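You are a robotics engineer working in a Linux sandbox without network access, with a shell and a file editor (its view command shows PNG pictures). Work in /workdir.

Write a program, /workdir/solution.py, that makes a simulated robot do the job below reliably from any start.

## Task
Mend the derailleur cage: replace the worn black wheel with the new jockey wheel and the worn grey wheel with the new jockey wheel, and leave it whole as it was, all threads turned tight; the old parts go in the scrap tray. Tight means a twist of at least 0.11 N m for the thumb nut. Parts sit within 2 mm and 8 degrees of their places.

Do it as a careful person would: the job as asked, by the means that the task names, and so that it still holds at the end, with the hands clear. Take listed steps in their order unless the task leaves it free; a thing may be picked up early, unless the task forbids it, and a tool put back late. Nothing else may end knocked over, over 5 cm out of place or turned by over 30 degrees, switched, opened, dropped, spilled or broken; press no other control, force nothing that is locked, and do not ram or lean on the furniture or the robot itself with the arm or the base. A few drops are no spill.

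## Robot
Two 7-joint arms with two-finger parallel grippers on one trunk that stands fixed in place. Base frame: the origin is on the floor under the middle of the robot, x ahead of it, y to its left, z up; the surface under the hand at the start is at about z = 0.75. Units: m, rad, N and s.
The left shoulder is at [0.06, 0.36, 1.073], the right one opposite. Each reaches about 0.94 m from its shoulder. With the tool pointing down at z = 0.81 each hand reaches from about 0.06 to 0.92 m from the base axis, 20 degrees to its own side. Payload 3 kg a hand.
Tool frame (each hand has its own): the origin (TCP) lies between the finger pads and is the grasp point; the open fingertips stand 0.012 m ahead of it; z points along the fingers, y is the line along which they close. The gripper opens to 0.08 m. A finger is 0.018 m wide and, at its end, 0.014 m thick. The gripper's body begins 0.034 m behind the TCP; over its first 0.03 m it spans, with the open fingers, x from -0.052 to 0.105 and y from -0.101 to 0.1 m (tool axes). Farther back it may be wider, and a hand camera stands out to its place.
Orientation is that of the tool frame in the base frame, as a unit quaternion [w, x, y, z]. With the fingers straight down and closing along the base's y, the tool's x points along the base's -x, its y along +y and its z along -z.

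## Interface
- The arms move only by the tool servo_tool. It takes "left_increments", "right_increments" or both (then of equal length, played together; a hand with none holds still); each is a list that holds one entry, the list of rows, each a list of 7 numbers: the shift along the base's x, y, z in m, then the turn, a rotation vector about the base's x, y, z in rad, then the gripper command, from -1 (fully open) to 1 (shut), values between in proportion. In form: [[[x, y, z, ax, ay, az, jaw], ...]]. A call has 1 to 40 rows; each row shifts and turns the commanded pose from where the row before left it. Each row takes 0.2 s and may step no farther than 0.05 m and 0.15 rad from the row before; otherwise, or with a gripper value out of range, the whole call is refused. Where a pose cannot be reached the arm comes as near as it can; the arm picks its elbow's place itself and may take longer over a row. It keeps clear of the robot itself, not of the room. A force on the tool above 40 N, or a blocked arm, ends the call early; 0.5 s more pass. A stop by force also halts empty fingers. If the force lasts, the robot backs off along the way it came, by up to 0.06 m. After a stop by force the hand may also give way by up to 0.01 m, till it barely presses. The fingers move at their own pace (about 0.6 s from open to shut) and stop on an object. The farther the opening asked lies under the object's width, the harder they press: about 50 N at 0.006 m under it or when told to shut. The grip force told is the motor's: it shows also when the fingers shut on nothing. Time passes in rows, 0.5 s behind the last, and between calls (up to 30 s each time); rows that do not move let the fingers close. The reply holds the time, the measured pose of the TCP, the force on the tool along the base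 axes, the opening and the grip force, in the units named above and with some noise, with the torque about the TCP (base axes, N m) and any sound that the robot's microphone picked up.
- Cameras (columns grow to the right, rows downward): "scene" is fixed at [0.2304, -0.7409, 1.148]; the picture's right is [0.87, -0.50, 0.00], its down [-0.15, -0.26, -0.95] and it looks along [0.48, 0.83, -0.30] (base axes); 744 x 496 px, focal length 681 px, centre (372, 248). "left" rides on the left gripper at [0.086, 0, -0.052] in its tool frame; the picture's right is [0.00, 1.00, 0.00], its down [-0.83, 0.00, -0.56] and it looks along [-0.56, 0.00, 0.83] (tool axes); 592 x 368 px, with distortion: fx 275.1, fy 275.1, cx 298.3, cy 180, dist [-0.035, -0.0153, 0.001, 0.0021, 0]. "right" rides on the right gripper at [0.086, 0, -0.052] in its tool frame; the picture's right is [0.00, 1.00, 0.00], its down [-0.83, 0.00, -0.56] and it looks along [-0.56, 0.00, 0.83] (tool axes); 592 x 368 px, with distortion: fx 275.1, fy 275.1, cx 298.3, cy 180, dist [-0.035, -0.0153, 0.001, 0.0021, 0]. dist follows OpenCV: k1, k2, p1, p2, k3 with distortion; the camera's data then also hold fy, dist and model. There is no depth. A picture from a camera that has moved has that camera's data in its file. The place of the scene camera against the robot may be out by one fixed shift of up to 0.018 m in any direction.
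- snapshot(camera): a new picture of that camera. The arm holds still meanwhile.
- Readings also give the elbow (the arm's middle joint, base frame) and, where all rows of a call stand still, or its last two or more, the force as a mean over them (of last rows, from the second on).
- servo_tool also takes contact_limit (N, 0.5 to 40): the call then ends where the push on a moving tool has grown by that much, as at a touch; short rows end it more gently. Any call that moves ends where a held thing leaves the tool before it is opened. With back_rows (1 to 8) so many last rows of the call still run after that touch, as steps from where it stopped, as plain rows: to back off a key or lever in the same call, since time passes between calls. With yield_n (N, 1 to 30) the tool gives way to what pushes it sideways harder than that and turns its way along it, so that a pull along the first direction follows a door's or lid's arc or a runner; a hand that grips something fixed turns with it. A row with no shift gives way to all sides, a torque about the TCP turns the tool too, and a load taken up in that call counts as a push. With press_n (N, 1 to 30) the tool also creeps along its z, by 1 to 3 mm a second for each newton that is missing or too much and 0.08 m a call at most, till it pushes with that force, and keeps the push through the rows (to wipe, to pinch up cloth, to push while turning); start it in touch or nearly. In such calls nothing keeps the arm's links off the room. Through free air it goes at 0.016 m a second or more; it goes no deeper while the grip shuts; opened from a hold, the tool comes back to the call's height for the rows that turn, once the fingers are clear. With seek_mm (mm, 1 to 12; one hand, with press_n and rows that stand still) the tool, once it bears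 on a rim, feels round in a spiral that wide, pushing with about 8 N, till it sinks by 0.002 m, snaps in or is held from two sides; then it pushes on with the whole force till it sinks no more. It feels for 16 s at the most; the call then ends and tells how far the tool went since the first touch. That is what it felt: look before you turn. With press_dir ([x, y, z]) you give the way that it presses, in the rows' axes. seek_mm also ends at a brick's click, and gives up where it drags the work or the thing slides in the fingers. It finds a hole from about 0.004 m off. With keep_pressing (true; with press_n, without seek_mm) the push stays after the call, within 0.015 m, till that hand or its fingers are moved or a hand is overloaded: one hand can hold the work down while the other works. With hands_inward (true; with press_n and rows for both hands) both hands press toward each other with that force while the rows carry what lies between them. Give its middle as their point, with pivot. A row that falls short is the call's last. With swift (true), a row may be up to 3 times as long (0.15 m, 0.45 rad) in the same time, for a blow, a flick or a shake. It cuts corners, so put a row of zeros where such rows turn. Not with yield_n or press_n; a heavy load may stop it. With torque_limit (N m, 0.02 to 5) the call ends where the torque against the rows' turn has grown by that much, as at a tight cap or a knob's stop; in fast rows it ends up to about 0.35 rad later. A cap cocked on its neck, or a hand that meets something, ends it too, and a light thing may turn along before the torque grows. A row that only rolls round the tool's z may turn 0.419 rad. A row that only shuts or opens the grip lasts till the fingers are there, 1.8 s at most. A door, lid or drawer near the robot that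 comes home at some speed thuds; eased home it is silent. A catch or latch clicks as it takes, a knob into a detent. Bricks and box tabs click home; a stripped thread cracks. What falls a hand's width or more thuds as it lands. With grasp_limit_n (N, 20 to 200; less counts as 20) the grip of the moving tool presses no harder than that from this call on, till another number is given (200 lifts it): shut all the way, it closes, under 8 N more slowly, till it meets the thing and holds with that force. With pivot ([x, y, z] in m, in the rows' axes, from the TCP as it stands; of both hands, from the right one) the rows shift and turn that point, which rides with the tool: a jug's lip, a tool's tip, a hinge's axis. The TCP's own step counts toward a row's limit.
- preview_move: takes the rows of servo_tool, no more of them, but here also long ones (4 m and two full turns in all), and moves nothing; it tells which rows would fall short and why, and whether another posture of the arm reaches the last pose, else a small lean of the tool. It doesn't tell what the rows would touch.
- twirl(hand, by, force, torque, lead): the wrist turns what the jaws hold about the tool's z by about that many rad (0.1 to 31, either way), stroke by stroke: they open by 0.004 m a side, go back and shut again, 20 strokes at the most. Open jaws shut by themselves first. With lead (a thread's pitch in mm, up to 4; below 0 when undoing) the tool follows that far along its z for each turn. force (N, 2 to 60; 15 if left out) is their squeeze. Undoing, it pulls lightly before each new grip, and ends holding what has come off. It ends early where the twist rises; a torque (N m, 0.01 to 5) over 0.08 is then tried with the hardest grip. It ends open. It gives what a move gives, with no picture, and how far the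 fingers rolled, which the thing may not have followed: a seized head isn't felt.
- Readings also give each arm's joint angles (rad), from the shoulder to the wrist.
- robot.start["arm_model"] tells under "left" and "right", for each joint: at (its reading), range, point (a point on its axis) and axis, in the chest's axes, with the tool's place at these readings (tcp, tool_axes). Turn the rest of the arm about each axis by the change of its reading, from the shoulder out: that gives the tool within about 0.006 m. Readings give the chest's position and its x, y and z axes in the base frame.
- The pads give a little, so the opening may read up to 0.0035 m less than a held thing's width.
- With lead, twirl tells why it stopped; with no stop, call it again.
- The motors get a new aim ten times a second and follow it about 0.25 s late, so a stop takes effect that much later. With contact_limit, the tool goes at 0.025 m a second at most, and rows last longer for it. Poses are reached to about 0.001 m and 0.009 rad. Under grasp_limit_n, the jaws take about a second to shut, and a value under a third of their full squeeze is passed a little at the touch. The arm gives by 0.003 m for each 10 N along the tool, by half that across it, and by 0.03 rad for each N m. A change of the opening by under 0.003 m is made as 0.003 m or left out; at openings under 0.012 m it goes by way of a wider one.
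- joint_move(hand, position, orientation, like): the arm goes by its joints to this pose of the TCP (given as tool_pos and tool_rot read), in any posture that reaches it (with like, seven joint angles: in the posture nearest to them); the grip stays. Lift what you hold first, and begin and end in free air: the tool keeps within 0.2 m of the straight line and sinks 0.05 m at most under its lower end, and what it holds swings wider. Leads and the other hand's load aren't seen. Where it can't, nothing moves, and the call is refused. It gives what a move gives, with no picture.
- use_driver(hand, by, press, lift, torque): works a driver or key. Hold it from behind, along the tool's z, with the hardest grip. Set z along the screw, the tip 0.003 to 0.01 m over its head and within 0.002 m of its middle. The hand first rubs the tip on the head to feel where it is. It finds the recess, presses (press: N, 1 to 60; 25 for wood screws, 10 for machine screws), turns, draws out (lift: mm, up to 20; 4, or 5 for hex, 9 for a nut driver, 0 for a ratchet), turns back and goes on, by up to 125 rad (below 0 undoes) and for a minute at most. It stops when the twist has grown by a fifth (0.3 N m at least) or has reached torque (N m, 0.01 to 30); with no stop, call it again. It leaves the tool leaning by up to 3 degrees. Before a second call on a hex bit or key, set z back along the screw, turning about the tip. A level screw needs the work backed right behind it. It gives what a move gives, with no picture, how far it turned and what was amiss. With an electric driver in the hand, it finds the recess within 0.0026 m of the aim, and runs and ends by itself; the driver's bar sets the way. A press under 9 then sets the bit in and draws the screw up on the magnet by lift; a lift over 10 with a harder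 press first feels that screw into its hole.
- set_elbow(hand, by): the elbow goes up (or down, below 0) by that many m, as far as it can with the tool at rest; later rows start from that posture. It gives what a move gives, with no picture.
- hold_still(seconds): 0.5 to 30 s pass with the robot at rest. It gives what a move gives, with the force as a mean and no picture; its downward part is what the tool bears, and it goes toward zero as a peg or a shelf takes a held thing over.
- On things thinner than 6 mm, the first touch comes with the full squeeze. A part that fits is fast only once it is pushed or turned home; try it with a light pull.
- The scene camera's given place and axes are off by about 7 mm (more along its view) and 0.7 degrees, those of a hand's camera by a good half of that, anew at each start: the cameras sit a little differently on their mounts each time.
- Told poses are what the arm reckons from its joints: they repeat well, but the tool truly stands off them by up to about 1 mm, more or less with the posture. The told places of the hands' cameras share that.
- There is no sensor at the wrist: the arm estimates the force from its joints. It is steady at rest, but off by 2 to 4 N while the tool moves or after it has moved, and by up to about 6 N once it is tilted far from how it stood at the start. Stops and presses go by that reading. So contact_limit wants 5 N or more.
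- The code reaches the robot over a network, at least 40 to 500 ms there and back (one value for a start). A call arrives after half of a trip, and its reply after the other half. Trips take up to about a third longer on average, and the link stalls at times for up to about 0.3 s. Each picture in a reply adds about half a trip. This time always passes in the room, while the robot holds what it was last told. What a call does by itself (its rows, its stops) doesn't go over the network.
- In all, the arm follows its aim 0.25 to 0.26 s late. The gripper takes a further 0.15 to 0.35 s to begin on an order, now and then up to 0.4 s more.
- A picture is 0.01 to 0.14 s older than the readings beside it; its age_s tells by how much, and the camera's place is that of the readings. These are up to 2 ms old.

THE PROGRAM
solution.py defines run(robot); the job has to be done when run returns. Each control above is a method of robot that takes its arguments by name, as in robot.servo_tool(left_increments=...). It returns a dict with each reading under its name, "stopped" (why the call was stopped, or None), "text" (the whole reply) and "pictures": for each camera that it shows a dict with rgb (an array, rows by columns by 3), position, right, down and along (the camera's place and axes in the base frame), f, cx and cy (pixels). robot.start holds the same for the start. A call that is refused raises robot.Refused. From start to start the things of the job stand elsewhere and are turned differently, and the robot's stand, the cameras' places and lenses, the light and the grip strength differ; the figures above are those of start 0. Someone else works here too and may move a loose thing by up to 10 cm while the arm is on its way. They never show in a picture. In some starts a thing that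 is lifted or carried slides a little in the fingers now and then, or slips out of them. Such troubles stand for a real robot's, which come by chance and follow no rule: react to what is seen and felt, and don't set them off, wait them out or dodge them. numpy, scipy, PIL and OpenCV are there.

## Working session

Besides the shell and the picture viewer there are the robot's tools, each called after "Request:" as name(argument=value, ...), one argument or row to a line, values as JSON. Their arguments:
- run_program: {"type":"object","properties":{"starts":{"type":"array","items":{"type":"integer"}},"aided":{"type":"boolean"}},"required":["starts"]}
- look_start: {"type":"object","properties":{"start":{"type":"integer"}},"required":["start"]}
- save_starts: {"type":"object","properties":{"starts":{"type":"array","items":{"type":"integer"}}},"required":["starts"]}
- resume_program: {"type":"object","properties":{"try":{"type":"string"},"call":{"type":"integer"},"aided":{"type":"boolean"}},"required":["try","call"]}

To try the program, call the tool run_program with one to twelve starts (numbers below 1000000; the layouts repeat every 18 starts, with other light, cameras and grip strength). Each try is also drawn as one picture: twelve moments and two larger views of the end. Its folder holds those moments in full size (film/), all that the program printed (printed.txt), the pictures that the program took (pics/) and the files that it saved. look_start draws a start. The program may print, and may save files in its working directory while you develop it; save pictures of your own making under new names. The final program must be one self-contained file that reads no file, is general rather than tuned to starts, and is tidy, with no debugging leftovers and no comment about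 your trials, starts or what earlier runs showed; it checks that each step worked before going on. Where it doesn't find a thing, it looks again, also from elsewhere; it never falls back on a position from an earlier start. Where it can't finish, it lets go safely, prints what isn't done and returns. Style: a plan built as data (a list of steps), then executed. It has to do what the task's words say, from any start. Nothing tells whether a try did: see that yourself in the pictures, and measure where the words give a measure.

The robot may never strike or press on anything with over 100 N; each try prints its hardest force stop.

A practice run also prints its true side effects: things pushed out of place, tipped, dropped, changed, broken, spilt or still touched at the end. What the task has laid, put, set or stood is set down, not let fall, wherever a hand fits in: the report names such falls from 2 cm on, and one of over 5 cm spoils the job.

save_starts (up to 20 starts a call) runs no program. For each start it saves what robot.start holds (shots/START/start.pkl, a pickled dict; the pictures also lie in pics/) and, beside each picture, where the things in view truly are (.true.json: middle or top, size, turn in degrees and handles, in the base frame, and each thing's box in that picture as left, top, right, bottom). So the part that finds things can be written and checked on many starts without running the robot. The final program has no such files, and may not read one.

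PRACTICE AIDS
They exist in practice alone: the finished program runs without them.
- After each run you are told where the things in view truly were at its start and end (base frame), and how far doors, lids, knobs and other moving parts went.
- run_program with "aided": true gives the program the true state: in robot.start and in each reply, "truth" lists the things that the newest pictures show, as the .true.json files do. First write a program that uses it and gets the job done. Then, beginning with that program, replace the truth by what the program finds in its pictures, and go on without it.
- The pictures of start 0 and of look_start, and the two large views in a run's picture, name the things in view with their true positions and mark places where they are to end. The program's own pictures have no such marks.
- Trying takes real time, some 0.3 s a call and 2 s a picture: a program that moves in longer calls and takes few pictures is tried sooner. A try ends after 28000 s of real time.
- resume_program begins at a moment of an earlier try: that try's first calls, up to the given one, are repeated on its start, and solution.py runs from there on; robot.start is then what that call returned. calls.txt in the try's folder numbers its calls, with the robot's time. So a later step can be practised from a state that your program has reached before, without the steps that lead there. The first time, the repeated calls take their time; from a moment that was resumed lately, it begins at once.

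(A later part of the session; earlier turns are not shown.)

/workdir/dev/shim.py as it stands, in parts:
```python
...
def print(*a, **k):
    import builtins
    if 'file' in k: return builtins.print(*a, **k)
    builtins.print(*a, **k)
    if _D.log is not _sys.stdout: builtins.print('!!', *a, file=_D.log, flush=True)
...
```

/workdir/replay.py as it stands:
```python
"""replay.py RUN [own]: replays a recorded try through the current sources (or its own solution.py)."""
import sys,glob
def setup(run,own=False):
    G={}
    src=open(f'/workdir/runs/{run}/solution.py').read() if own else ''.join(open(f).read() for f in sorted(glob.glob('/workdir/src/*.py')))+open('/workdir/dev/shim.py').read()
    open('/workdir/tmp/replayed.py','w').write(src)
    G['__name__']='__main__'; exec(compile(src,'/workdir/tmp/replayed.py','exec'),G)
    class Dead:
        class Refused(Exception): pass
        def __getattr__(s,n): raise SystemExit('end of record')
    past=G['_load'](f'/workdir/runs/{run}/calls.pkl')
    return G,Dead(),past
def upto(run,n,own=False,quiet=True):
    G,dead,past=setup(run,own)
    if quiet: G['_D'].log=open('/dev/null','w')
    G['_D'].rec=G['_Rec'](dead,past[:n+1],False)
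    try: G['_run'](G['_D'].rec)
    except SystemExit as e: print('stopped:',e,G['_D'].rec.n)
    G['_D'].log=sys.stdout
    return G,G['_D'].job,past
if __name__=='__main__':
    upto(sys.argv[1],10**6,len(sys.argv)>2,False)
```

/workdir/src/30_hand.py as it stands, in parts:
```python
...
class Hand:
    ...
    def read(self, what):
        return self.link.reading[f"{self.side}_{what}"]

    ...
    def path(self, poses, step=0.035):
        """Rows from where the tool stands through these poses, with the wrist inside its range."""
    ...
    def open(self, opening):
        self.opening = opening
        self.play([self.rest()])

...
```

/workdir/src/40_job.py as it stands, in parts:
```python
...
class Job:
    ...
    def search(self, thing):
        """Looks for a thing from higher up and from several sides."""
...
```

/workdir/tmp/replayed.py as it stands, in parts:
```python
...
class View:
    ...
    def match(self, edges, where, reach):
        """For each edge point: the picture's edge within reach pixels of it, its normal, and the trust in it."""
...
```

Request:
run_program(
  starts=[13,16,21,22,24,26,28,30,32,35],
  aided=true,
)

```text
start 13: the program ran to its end; ended at 789 s after 387 calls; force stops 0; side effects: none; picture: runs/010_start13/film.png
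truly, at the start (base frame, m): rear derailleur middle [0.547, 0.02, 0.789], turned -114.0 degrees; new jockey wheel middle [0.659, 0.301, 0.771], turned -103.0 degrees; new jockey wheel middle [0.638, 0.211, 0.771], turned -103.0 degrees; cage plate middle [0.547, 0.02, 0.817], turned -114.0 degrees; thumb nut middle [0.562, 0.054, 0.823], turned -114.0 degrees; thumb nut middle [0.532, -0.014, 0.823], turned -114.0 degrees; worn black wheel middle [0.562, 0.053, 0.81], turned -114.0 degrees; worn grey wheel middle [0.532, -0.014, 0.81], turned -114.0 degrees; scrap tray top [0.528, -0.177, 0.754], turned -88.0 degrees; scrap tray middle [0.528, -0.177, 0.764], turned -88.0 degrees; jockey wheel board middle [0.566, 0.277, 0.76], turned -103.0 degrees; derailleur leaflet middle [0.744, -0.403, 0.883], turned -88.0 degrees; derailleur cage middle [0.858, 0.566, 0.876], turned to -0.0 degrees (shut 0.0, open 70.0); pliers handle middle [0.829, -0.105, 0.755], turned to -0.0 degrees (shut -6.0, open 32.0); pliers middle [0.821, -0.109, 0.755], turned -88.0 degrees
truly, at the end (base frame, m): rear derailleur middle [0.546, 0.021, 0.789], turned -114.0 degrees; new jockey wheel middle [0.531, -0.013, 0.81], turned -98.0 degrees; new jockey wheel middle [0.561, 0.054, 0.81], turned -98.0 degrees; cage plate middle [0.546, 0.02, 0.817], turned -115.0 degrees; thumb nut middle [0.561, 0.054, 0.823], turned 146.0 degrees; thumb nut middle [0.53, -0.013, 0.823], turned 108.0 degrees; worn black wheel middle [0.547, -0.161, 0.758], turned -22.0 degrees; worn grey wheel middle [0.513, -0.195, 0.758], turned -156.0 degrees; scrap tray top [0.529, -0.178, 0.754], turned -88.0 degrees; spare pedal middle [0.509, -0.684, 0.761], turned -2.0 degrees; jockey wheel board middle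 [0.566, 0.277, 0.76], turned -103.0 degrees
truly, parts that move: derailleur cage turns from 0 (shut) to 70 (open) degrees: -0 at the start, -0 to -0 on the way, -0 at the end; pliers handle turns from -6 (shut) to 32 (open) degrees: -0 at the start, -0 to -0 on the way, -0 at the end; third length of chain turns from -100 (shut) to 100 (open) degrees: -0 at the start, -0 to -0 on the way, -0 at the end; second length of chain turns from -100 (shut) to 100 (open) degrees: -0 at the start, -0 to -0 on the way, -0 at the end; fourth length of chain turns from -100 (shut) to 100 (open) degrees: 0 at the start, 0 to 0 on the way, 0 at the end; fifth length of chain turns from -100 (shut) to 100 (open) degrees: -0 at the start, -0 to -0 on the way, -0 at the end; sixth length of chain turns from -100 (shut) to 100 (open) degrees: -0 at the start, -0 to -0 on the way, -0 at the end; eighth length of chain turns from -100 (shut) to 100 (open) degrees: 0 at the start, 0 to 0 on the way, 0 at the end
The cage is mended and the worn wheels are in the scrap tray.

start 16: the program ran to its end; ended at 959 s after 480 calls; force stops 0; side effects: none; picture: runs/010_start16/film.png
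truly, at the start (base frame, m): rear derailleur middle [0.651, -0.008, 0.789], turned -113.0 degrees; new jockey wheel middle [0.784, 0.315, 0.771], turned -83.0 degrees; new jockey wheel middle [0.794, 0.223, 0.771], turned -83.0 degrees; cage plate middle [0.651, -0.008, 0.817], turned -113.0 degrees; thumb nut middle [0.666, 0.025, 0.823], turned -113.0 degrees; thumb nut middle [0.636, -0.042, 0.823], turned -113.0 degrees; worn black wheel middle [0.665, 0.025, 0.81], turned -113.0 degrees; worn grey wheel middle [0.636, -0.043, 0.81], turned -113.0 degrees; scrap tray top [0.638, -0.224, 0.754], turned -90.0 degrees; scrap tray middle [0.638, -0.224, 0.764], turned -90.0 degrees; jockey wheel board middle [0.705, 0.259, 0.76], turned -83.0 degrees; derailleur leaflet middle [0.861, -0.422, 0.883], turned -92.0 degrees; pliers handle middle [0.941, -0.164, 0.755], turned to -0.0 degrees (shut -6.0, open 32.0); pliers middle [0.933, -0.168, 0.755], turned -90.0 degrees
truly, at the end (base frame, m): rear derailleur middle [0.651, -0.008, 0.789], turned -114.0 degrees; new jockey wheel middle [0.636, -0.043, 0.81], turned -146.0 degrees; new jockey wheel middle [0.665, 0.026, 0.81], turned -179.0 degrees; cage plate middle [0.652, -0.008, 0.817], turned -114.0 degrees; thumb nut middle [0.666, 0.026, 0.823], turned 68.0 degrees; thumb nut middle [0.636, -0.042, 0.823], turned 138.0 degrees; worn black wheel middle [0.657, -0.24, 0.758], turned 155.0 degrees; worn grey wheel middle [0.618, -0.207, 0.758], turned -155.0 degrees; scrap tray top [0.638, -0.223, 0.754], turned -90.0 degrees
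truly, parts that move: pliers handle turns from -6 (shut) to 32 (open) degrees: -0 at the start, -0 to -0 on the way, -0 at the end; second length of chain turns from -100 (shut) to 100 (open) degrees: -0 at the start, -0 to -0 on the way, -0 at the end; third length of chain turns from -100 (shut) to 100 (open) degrees: -0 at the start, -0 to -0 on the way, -0 at the end; fourth length of chain turns from -100 (shut) to 100 (open) degrees: 0 at the start, 0 to 0 on the way, 0 at the end; fifth length of chain turns from -100 (shut) to 100 (open) degrees: -0 at the start, -0 to -0 on the way, -0 at the end; sixteenth length of chain turns from -100 (shut) to 100 (open) degrees: -0 at the start, -0 to -0 on the way, -0 at the end; sixth length of chain turns from -100 (shut) to 100 (open) degrees: -0 at the start, -0 to -0 on the way, -0 at the end; seventeenth length of chain turns from -100 (shut) to 100 (open) degrees: 0 at the start, 0 to 0 on the way, 0 at the end
Trying to fit a new wheel in its place: the first new wheel has slid in the fingers.
Trying to fit a new wheel in its place: the second new wheel has slid in the fingers.
Trying to put the plate back: the plate has slid in the fingers.
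The cage is mended and the worn wheels are in the scrap tray.

start 21: the program ran to its end; ended at 760 s after 378 calls; force stops 0; side effects: none; picture: runs/010_start21/film.png
truly, at the start (base frame, m): rear derailleur middle [0.657, 0.102, 0.789], turned -163.0 degrees; new jockey wheel middle [0.715, 0.352, 0.771], turned -93.0 degrees; new jockey wheel middle [0.711, 0.259, 0.771], turned -93.0 degrees; cage plate middle [0.657, 0.102, 0.817], turned -163.0 degrees; thumb nut middle [0.692, 0.112, 0.823], turned -163.0 degrees; thumb nut middle [0.621, 0.091, 0.823], turned -163.0 degrees; worn black wheel middle [0.692, 0.112, 0.81], turned -163.0 degrees; worn grey wheel middle [0.621, 0.091, 0.81], turned -163.0 degrees; scrap tray top [0.61, -0.139, 0.754], turned -86.0 degrees; jockey wheel board middle [0.628, 0.31, 0.76], turned -93.0 degrees; scrap tray middle [0.61, -0.139, 0.764], turned -86.0 degrees; derailleur leaflet middle [0.842, -0.34, 0.883], turned -90.0 degrees
truly, at the end (base frame, m): rear derailleur middle [0.656, 0.101, 0.789], turned -164.0 degrees; new jockey wheel middle [0.621, 0.09, 0.81], turned -114.0 degrees; new jockey wheel middle [0.692, 0.111, 0.81], turned -114.0 degrees; cage plate middle [0.657, 0.101, 0.817], turned -164.0 degrees; thumb nut middle [0.692, 0.112, 0.823], turned 47.0 degrees; thumb nut middle [0.621, 0.091, 0.823], turned 30.0 degrees; worn black wheel middle [0.589, -0.123, 0.758], turned 159.0 degrees; worn grey wheel middle [0.632, -0.154, 0.758], turned -151.0 degrees; scrap tray top [0.61, -0.139, 0.754], turned -86.0 degrees
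truly, parts that move: pliers handle turns from -6 (shut) to 32 (open) degrees: -0 at the start, -0 to -0 on the way, -0 at the end; ninth length of chain turns from -100 (shut) to 100 (open) degrees: -0 at the start, -0 to -0 on the way, -0 at the end; second length of chain turns from -100 (shut) to 100 (open) degrees: -0 at the start, -0 to -0 on the way, -0 at the end; third length of chain turns from -100 (shut) to 100 (open) degrees: -0 at the start, -0 to -0 on the way, -0 at the end; fourth length of chain turns from -100 (shut) to 100 (open) degrees: 0 at the start, 0 to 0 on the way, 0 at the end; fifth length of chain turns from -100 (shut) to 100 (open) degrees: -0 at the start, -0 to -0 on the way, -0 at the end; sixth length of chain turns from -100 (shut) to 100 (open) degrees: -0 at the start, -0 to -0 on the way, -0 at the end; eighth length of chain turns from -100 (shut) to 100 (open) degrees: 0 at the start, 0 to 0 on the way, 0 at the end
The cage is mended and the worn wheels are in the scrap tray.

start 22: the program ran to its end; ended at 851 s after 382 calls; force stops 0; side effects: none; picture: runs/010_start22/film.png
truly, at the start (base frame, m): rear derailleur middle [0.572, 0.203, 0.789], turned -113.0 degrees; new jockey wheel middle [0.616, 0.495, 0.771], turned -78.0 degrees; new jockey wheel middle [0.634, 0.404, 0.771], turned -78.0 degrees; cage plate middle [0.572, 0.203, 0.817], turned -113.0 degrees; thumb nut middle [0.586, 0.237, 0.823], turned -113.0 degrees; thumb nut middle [0.557, 0.169, 0.823], turned -113.0 degrees; worn black wheel middle [0.586, 0.237, 0.81], turned -113.0 degrees; worn grey wheel middle [0.557, 0.169, 0.81], turned -113.0 degrees; scrap tray top [0.541, -0.036, 0.754], turned -82.0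 degrees; scrap tray middle [0.541, -0.036, 0.764], turned -82.0 degrees; jockey wheel board middle [0.542, 0.433, 0.76], turned -78.0 degrees; derailleur leaflet middle [0.752, -0.199, 0.883], turned -83.0 degrees; pliers handle middle [0.834, 0.064, 0.755], turned to -0.0 degrees (shut -6.0, open 32.0); pliers middle [0.827, 0.059, 0.755], turned -82.0 degrees; box spanner middle [0.826, 0.157, 0.767], turned -64.0 degrees; derailleur cage middle [0.8, 0.735, 0.876], turned to -0.0 degrees (shut 0.0, open 70.0)
truly, at the end (base frame, m): rear derailleur middle [0.571, 0.203, 0.789], turned -113.0 degrees; new jockey wheel middle [0.557, 0.168, 0.81], turned -81.0 degrees; new jockey wheel middle [0.585, 0.236, 0.81], turned -96.0 degrees; cage plate middle [0.571, 0.203, 0.817], turned -113.0 degrees; thumb nut middle [0.585, 0.237, 0.823], turned 84.0 degrees; thumb nut middle [0.556, 0.169, 0.823], turned 90.0 degrees; worn black wheel middle [0.516, -0.022, 0.758], turned -148.0 degrees; worn grey wheel middle [0.563, -0.05, 0.758], turned -148.0 degrees; scrap tray top [0.541, -0.036, 0.754], turned -82.0 degrees; jockey wheel board middle [0.542, 0.433, 0.76], turned -78.0 degrees; spare pedal middle [0.569, -0.542, 0.761], turned 4.0 degrees; spare pedal platform middle [0.573, -0.598, 0.761], turned to 0.0 degrees (shut 0.0, open 360.0)
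truly, parts that move: pliers handle turns from -6 (shut) to 32 (open) degrees: -0 at the start, -0 to -0 on the way, -0 at the end; derailleur cage turns from 0 (shut) to 70 (open) degrees: -0 at the start, -0 to -0 on the way, -0 at the end; spare pedal platform turns from 0 (shut) to 360 (open) degrees: 0 at the start, 0 to 0 on the way, 0 at the end; ninth length of chain turns from -100 (shut) to 100 (open) degrees: -0 at the start, -0 to -0 on the way, -0 at the end; second length of chain turns from -100 (shut) to 100 (open) degrees: -0 at the start, -0 to -0 on the way, -0 at the end; third length of chain turns from -100 (shut) to 100 (open) degrees: -0 at the start, -0 to -0 on the way, -0 at the end; fourth length of chain turns from -100 (shut) to 100 (open) degrees: 0 at the start, 0 to 0 on the way, 0 at the end; fifth length of chain turns from -100 (shut) to 100 (open) degrees: -0 at the start, -0 to -0 on the way, -0 at the end
The cage is mended and the worn wheels are in the scrap tray.

start 24: the program ran to its end; ended at 910 s after 383 calls; force stops 0; side effects: none; picture: runs/010_start24/film.png
truly, at the start (base frame, m): rear derailleur middle [0.565, 0.333, 0.789], turned -16.0 degrees; new jockey wheel middle [0.5, 0.622, 0.771], turned -68.0 degrees; new jockey wheel middle [0.534, 0.536, 0.771], turned -68.0 degrees; cage plate middle [0.565, 0.333, 0.817], turned -16.0 degrees; thumb nut middle [0.53, 0.344, 0.823], turned -16.0 degrees; thumb nut middle [0.601, 0.323, 0.823], turned -16.0 degrees; worn black wheel middle [0.53, 0.344, 0.81], turned -16.0 degrees; worn grey wheel middle [0.601, 0.323, 0.81], turned -16.0 degrees; scrap tray top [0.625, 0.123, 0.754], turned -57.0 degrees; jockey wheel board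 middle [0.437, 0.548, 0.76], turned -68.0 degrees; scrap tray middle [0.625, 0.123, 0.764], turned -57.0 degrees; box spanner middle [0.8, 0.42, 0.767], turned -39.0 degrees
truly, at the end (base frame, m): rear derailleur middle [0.565, 0.333, 0.789], turned -16.0 degrees; new jockey wheel middle [0.6, 0.323, 0.81], turned -147.0 degrees; new jockey wheel middle [0.529, 0.343, 0.81], turned -131.0 degrees; cage plate middle [0.565, 0.333, 0.817], turned -16.0 degrees; thumb nut middle [0.529, 0.344, 0.823], turned -149.0 degrees; thumb nut middle [0.6, 0.323, 0.823], turned -165.0 degrees; worn black wheel middle [0.635, 0.149, 0.758], turned 10.0 degrees; worn grey wheel middle [0.619, 0.097, 0.758], turned 8.0 degrees; scrap tray top [0.625, 0.124, 0.754], turned -57.0 degrees; jockey wheel board middle [0.437, 0.548, 0.76], turned -68.0 degrees
truly, parts that move: pliers handle turns from -6 (shut) to 32 (open) degrees: -0 at the start, -0 to -0 on the way, -0 at the end; ninth length of chain turns from -100 (shut) to 100 (open) degrees: -0 at the start, -0 to -0 on the way, -0 at the end; second length of chain turns from -100 (shut) to 100 (open) degrees: -0 at the start, -0 to -0 on the way, -0 at the end; third length of chain turns from -100 (shut) to 100 (open) degrees: -0 at the start, -0 to -0 on the way, -0 at the end; fourth length of chain turns from -100 (shut) to 100 (open) degrees: 0 at the start, 0 to 0 on the way, 0 at the end; derailleur cage turns from 0 (shut) to 70 (open) degrees: -0 at the start, -0 to -0 on the way, -0 at the end; fifth length of chain turns from -100 (shut) to 100 (open) degrees: -0 at the start, -0 to -0 on the way, -0 at the end; sixth length of chain turns from -100 (shut) to 100 (open) degrees: -0 at the start, -0 to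 -0 on the way, -0 at the end
The cage is mended and the worn wheels are in the scrap tray.

start 26: the program ran to its end; ended at 849 s after 383 calls; force stops 0; side effects: none; picture: runs/010_start26/film.png
truly, at the start (base frame, m): rear derailleur middle [0.658, 0.035, 0.789], turned -95.0 degrees; new jockey wheel middle [0.691, 0.333, 0.771], turned -88.0 degrees; new jockey wheel middle [0.694, 0.241, 0.771], turned -88.0 degrees; cage plate middle [0.658, 0.035, 0.817], turned -95.0 degrees; thumb nut middle [0.661, 0.072, 0.823], turned -95.0 degrees; thumb nut middle [0.655, -0.002, 0.823], turned -95.0 degrees; worn black wheel middle [0.661, 0.072, 0.81], turned -95.0 degrees; worn grey wheel middle [0.655, -0.002, 0.81], turned -95.0 degrees; scrap tray top [0.519, -0.155, 0.754], turned -95.0 degrees; scrap tray middle [0.519, -0.155, 0.764], turned -95.0 degrees; jockey wheel board middle [0.607, 0.285, 0.76], turned -88.0 degrees; derailleur leaflet middle [0.709, -0.385, 0.883], turned -94.0 degrees; box spanner middle [0.839, -0.028, 0.767], turned -77.0 degrees; pliers handle middle [0.827, -0.12, 0.755], turned to -0.0 degrees (shut -6.0, open 32.0); pliers middle [0.819, -0.123, 0.755], turned -95.0 degrees
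truly, at the end (base frame, m): rear derailleur middle [0.658, 0.036, 0.789], turned -94.0 degrees; new jockey wheel middle [0.655, 0.0, 0.81], turned 167.0 degrees; new jockey wheel middle [0.66, 0.073, 0.81], turned -177.0 degrees; cage plate middle [0.658, 0.036, 0.817], turned -95.0 degrees; thumb nut middle [0.661, 0.073, 0.823], turned 135.0 degrees; thumb nut middle [0.655, -0.001, 0.823], turned 139.0 degrees; worn black wheel middle [0.541, -0.14, 0.758], turned -13.0 degrees; worn grey wheel middle [0.499, -0.17, 0.758], turned -29.0 degrees; scrap tray top [0.52, -0.155, 0.754], turned -95.0 degrees; spare pedal middle [0.438, -0.655, 0.761], turned -9.0 degrees; spare pedal platform middle [0.43, -0.71, 0.761], turned to 0.0 degrees (shut 0.0, open 360.0); derailleur leaflet middle [0.709, -0.385, 0.883], turned -94.0 degrees; pedal middle [0.549, -0.664, 0.761], turned 5.0 degrees
truly, parts that move: pliers handle turns from -6 (shut) to 32 (open) degrees: -0 at the start, -0 to -0 on the way, -0 at the end; spare pedal platform turns from 0 (shut) to 360 (open) degrees: 0 at the start, 0 to 0 on the way, 0 at the end; ninth length of chain turns from -100 (shut) to 100 (open) degrees: -0 at the start, -0 to -0 on the way, -0 at the end; third length of chain turns from -100 (shut) to 100 (open) degrees: -0 at the start, -0 to -0 on the way, -0 at the end; second length of chain turns from -100 (shut) to 100 (open) degrees: -0 at the start, -0 to -0 on the way, -0 at the end; fourth length of chain turns from -100 (shut) to 100 (open) degrees: 0 at the start, 0 to 0 on the way, 0 at the end; derailleur cage turns from 0 (shut) to 70 (open) degrees: -0 at the start, -0 to -0 on the way, -0 at the end; fifth length of chain turns from -100 (shut) to 100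 (open) degrees: -0 at the start, -0 to -0 on the way, -0 at the end
The cage is mended and the worn wheels are in the scrap tray.

start 28: the program ran to its end; ended at 775 s after 375 calls; force stops 0; side effects: none; picture: runs/010_start28/film.png
truly, at the start (base frame, m): rear derailleur middle [0.625, 0.093, 0.789], turned -96.0 degrees; new jockey wheel middle [0.652, 0.425, 0.771], turned -87.0 degrees; new jockey wheel middle [0.657, 0.333, 0.771], turned -87.0 degrees; cage plate middle [0.625, 0.093, 0.817], turned -96.0 degrees; thumb nut middle [0.629, 0.13, 0.823], turned -96.0 degrees; thumb nut middle [0.621, 0.056, 0.823], turned -96.0 degrees; worn black wheel middle [0.629, 0.129, 0.81], turned -96.0 degrees; worn grey wheel middle [0.621, 0.055, 0.81], turned -96.0 degrees; scrap tray top [0.605, -0.097, 0.754], turned -80.0 degrees; scrap tray middle [0.605, -0.097, 0.764], turned -80.0 degrees; jockey wheel board middle [0.569, 0.375, 0.76], turned -87.0 degrees; derailleur leaflet middle [0.851, -0.275, 0.883], turned -85.0 degrees
truly, at the end (base frame, m): rear derailleur middle [0.625, 0.093, 0.789], turned -96.0 degrees; new jockey wheel middle [0.621, 0.056, 0.81], turned 166.0 degrees; new jockey wheel middle [0.629, 0.129, 0.81], turned -63.0 degrees; cage plate middle [0.625, 0.092, 0.817], turned -96.0 degrees; thumb nut middle [0.629, 0.13, 0.823], turned 130.0 degrees; thumb nut middle [0.621, 0.056, 0.823], turned 158.0 degrees; worn black wheel middle [0.622, -0.077, 0.758], turned -15.0 degrees; worn grey wheel middle [0.588, -0.119, 0.758], turned -146.0 degrees; scrap tray top [0.605, -0.098, 0.754], turned -80.0 degrees
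truly, parts that move: pliers handle turns from -6 (shut) to 32 (open) degrees: -0 at the start, -0 to -0 on the way, -0 at the end; ninth length of chain turns from -100 (shut) to 100 (open) degrees: -0 at the start, -0 to -0 on the way, -0 at the end; eighth length of chain turns from -100 (shut) to 100 (open) degrees: 0 at the start, 0 to 0 on the way, 0 at the end; derailleur cage turns from 0 (shut) to 70 (open) degrees: -0 at the start, -0 to -0 on the way, -0 at the end; second length of chain turns from -100 (shut) to 100 (open) degrees: -0 at the start, -0 to -0 on the way, -0 at the end; third length of chain turns from -100 (shut) to 100 (open) degrees: -0 at the start, -0 to -0 on the way, -0 at the end; fourth length of chain turns from -100 (shut) to 100 (open) degrees: 0 at the start, 0 to 0 on the way, 0 at the end; fifth length of chain turns from -100 (shut) to 100 (open) degrees: -0 at the start, -0 to -0 on the way, -0 at the end
The cage is mended and the worn wheels are in the scrap tray.

start 30: the program ran to its end; ended at 808 s after 395 calls; force stops 0; side effects: none; picture: runs/010_start30/film.png
truly, at the start (base frame, m): rear derailleur middle [0.671, 0.072, 0.789], turned -137.0 degrees; new jockey wheel middle [0.705, 0.427, 0.771], turned -79.0 degrees; new jockey wheel middle [0.722, 0.336, 0.771], turned -79.0 degrees; cage plate middle [0.671, 0.072, 0.817], turned -137.0 degrees; thumb nut middle [0.699, 0.097, 0.823], turned -137.0 degrees; thumb nut middle [0.644, 0.047, 0.823], turned -137.0 degrees; worn black wheel middle [0.698, 0.097, 0.81], turned -137.0 degrees; worn grey wheel middle [0.644, 0.046, 0.81], turned -137.0 degrees; scrap tray top [0.573, -0.117, 0.754], turned -90.0 degrees; scrap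 tray middle [0.573, -0.117, 0.764], turned -90.0 degrees; jockey wheel board middle [0.63, 0.366, 0.76], turned -79.0 degrees; derailleur leaflet middle [0.795, -0.32, 0.883], turned -84.0 degrees
truly, at the end (base frame, m): rear derailleur middle [0.67, 0.072, 0.789], turned -137.0 degrees; new jockey wheel middle [0.643, 0.047, 0.81], turned 108.0 degrees; new jockey wheel middle [0.697, 0.097, 0.81], turned -87.0 degrees; cage plate middle [0.67, 0.072, 0.817], turned -137.0 degrees; thumb nut middle [0.697, 0.097, 0.823], turned 75.0 degrees; thumb nut middle [0.643, 0.047, 0.823], turned 71.0 degrees; worn black wheel middle [0.594, -0.1, 0.758], turned -24.0 degrees; worn grey wheel middle [0.553, -0.132, 0.758], turned -156.0 degrees; scrap tray top [0.574, -0.118, 0.754], turned -90.0 degrees; spare pedal middle [0.532, -0.623, 0.761], turned -4.0 degrees; spare pedal platform middle [0.528, -0.678, 0.761], turned to 0.0 degrees (shut 0.0, open 360.0)
truly, parts that move: spare pedal platform turns from 0 (shut) to 360 (open) degrees: 0 at the start, 0 to 0 on the way, 0 at the end; pliers handle turns from -6 (shut) to 32 (open) degrees: -0 at the start, -0 to -0 on the way, -0 at the end; ninth length of chain turns from -100 (shut) to 100 (open) degrees: -0 at the start, -0 to -0 on the way, -0 at the end; derailleur cage turns from 0 (shut) to 70 (open) degrees: -0 at the start, -0 to -0 on the way, -0 at the end; second length of chain turns from -100 (shut) to 100 (open) degrees: -0 at the start, -0 to -0 on the way, -0 at the end; third length of chain turns from -100 (shut) to 100 (open) degrees: -0 at the start, -0 to -0 on the way, -0 at the end; fourth length of chain turns from -100 (shut) to 100 (open) degrees: 0 at the start, 0 to 0 on the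 way, 0 at the end; eighteenth length of chain turns from -100 (shut) to 100 (open) degrees: 0 at the start, 0 to 0 on the way, 0 at the end
Trying to fit a new wheel in its place: the second new wheel has slid in the fingers.
The cage is mended and the worn wheels are in the scrap tray.

start 32: the program ran to its end; ended at 948 s after 384 calls; force stops 0; side effects: none; picture: runs/010_start32/film.png
truly, at the start (base frame, m): rear derailleur middle [0.664, 0.168, 0.789], turned -149.0 degrees; new jockey wheel middle [0.608, 0.47, 0.771], turned -81.0 degrees; new jockey wheel middle [0.623, 0.379, 0.771], turned -81.0 degrees; cage plate middle [0.664, 0.168, 0.817], turned -149.0 degrees; thumb nut middle [0.696, 0.187, 0.823], turned -149.0 degrees; thumb nut middle [0.633, 0.149, 0.823], turned -149.0 degrees; worn black wheel middle [0.696, 0.187, 0.81], turned -149.0 degrees; worn grey wheel middle [0.632, 0.149, 0.81], turned -149.0 degrees; scrap tray top [0.585, -0.086, 0.754], turned -77.0 degrees; jockey wheel board middle [0.532, 0.411, 0.76], turned -81.0 degrees; scrap tray middle [0.585, -0.086, 0.764], turned -77.0 degrees; derailleur leaflet middle [0.828, -0.228, 0.883], turned -74.0 degrees; pliers handle middle [0.868, 0.039, 0.755], turned to -0.0 degrees (shut -6.0, open 32.0); pliers middle [0.861, 0.034, 0.755], turned -77.0 degrees; box spanner middle [0.852, 0.131, 0.767], turned -59.0 degrees
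truly, at the end (base frame, m): rear derailleur middle [0.663, 0.169, 0.789], turned -149.0 degrees; new jockey wheel middle [0.631, 0.149, 0.81], turned -117.0 degrees; new jockey wheel middle [0.695, 0.187, 0.81], turned -100.0 degrees; cage plate middle [0.663, 0.168, 0.817], turned -149.0 degrees; thumb nut middle [0.695, 0.188, 0.823], turned 81.0 degrees; thumb nut middle [0.631, 0.15, 0.823], turned 102.0 degrees; worn black wheel middle [0.608, -0.099, 0.758], turned -175.0 degrees; worn grey wheel middle [0.561, -0.075, 0.758], turned -143.0 degrees; scrap tray top [0.585, -0.086, 0.754], turned -77.0 degrees; jockey wheel board middle [0.532, 0.411, 0.76], turned -81.0 degrees
truly, parts that move: pliers handle turns from -6 (shut) to 32 (open) degrees: -0 at the start, -0 to -0 on the way, -0 at the end; ninth length of chain turns from -100 (shut) to 100 (open) degrees: -0 at the start, -0 to -0 on the way, -0 at the end; eighth length of chain turns from -100 (shut) to 100 (open) degrees: 0 at the start, 0 to 0 on the way, 0 at the end; second length of chain turns from -100 (shut) to 100 (open) degrees: -0 at the start, -0 to -0 on the way, -0 at the end; derailleur cage turns from 0 (shut) to 70 (open) degrees: -0 at the start, -0 to -0 on the way, -0 at the end; third length of chain turns from -100 (shut) to 100 (open) degrees: -0 at the start, -0 to -0 on the way, -0 at the end; nineteenth length of chain turns from -100 (shut) to 100 (open) degrees: 0 at the start, 0 to 0 on the way, 0 at the end; eighteenth length of chain turns from -100 (shut) to 100 (open) degrees: 0 at the start, 0 to 0 on the way, 0 at the end
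The cage is mended and the worn wheels are in the scrap tray.

start 35: the program ran to its end; ended at 944 s after 378 calls; force stops 0; side effects: none; picture: runs/010_start35/film.png
truly, at the start (base frame, m): rear derailleur middle [0.576, -0.003, 0.789], turned -79.0 degrees; new jockey wheel middle [0.697, 0.289, 0.771], turned -94.0 degrees; new jockey wheel middle [0.69, 0.197, 0.771], turned -94.0 degrees; cage plate middle [0.576, -0.003, 0.817], turned -79.0 degrees; thumb nut middle [0.569, 0.033, 0.823], turned -79.0 degrees; thumb nut middle [0.583, -0.039, 0.823], turned -79.0 degrees; worn black wheel middle [0.569, 0.033, 0.81], turned -79.0 degrees; worn grey wheel middle [0.583, -0.04, 0.81], turned -79.0 degrees; scrap tray top [0.496, -0.249, 0.754], turned -94.0 degrees; jockey wheel board middle [0.609, 0.25, 0.76], turned -94.0 degrees; scrap tray middle [0.496, -0.249, 0.764], turned -94.0 degrees; derailleur cage middle [0.909, 0.452, 0.876], turned to -0.0 degrees (shut 0.0, open 70.0); derailleur leaflet middle [0.698, -0.464, 0.883], turned -90.0 degrees; pliers handle middle [0.803, -0.211, 0.755], turned to -0.0 degrees (shut -6.0, open 32.0); pliers middle [0.795, -0.215, 0.755], turned -94.0 degrees; box spanner middle [0.815, -0.119, 0.767], turned -76.0 degrees
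truly, at the end (base frame, m): rear derailleur middle [0.576, -0.003, 0.789], turned -79.0 degrees; new jockey wheel middle [0.583, -0.039, 0.81], turned -178.0 degrees; new jockey wheel middle [0.569, 0.033, 0.81], turned -177.0 degrees; cage plate middle [0.577, -0.003, 0.817], turned -79.0 degrees; thumb nut middle [0.569, 0.033, 0.823], turned 135.0 degrees; thumb nut middle [0.583, -0.039, 0.823], turned 117.0 degrees; worn black wheel middle [0.479, -0.228, 0.758], turned 5.0 degrees; worn grey wheel middle [0.516, -0.266, 0.758], turned -27.0 degrees; scrap tray top [0.496, -0.248, 0.754], turned -94.0 degrees; scrap tray middle [0.496, -0.248, 0.764], turned -94.0 degrees; derailleur leaflet middle [0.698, -0.464, 0.883], turned -90.0 degrees
truly, parts that move: derailleur cage turns from 0 (shut) to 70 (open) degrees: -0 at the start, -0 to -0 on the way, -0 at the end; pliers handle turns from -6 (shut) to 32 (open) degrees: -0 at the start, -0 to -0 on the way, -0 at the end; third length of chain turns from -100 (shut) to 100 (open) degrees: -0 at the start, -0 to -0 on the way, -0 at the end; second length of chain turns from -100 (shut) to 100 (open) degrees: -0 at the start, -0 to -0 on the way, -0 at the end; fourth length of chain turns from -100 (shut) to 100 (open) degrees: 0 at the start, 0 to 0 on the way, 0 at the end; eighteenth length of chain turns from -100 (shut) to 100 (open) degrees: 0 at the start, 0 to 0 on the way, 0 at the end; eighth length of chain turns from -100 (shut) to 100 (open) degrees: 0 at the start, 0 to 0 on the way, 0 at the end; ninth length of chain turns from -100 (shut) to 100 (open) degrees: -0 at the start, -0 to -0 on the way, -0 at the end
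The cage is mended and the worn wheels are in the scrap tray.
```

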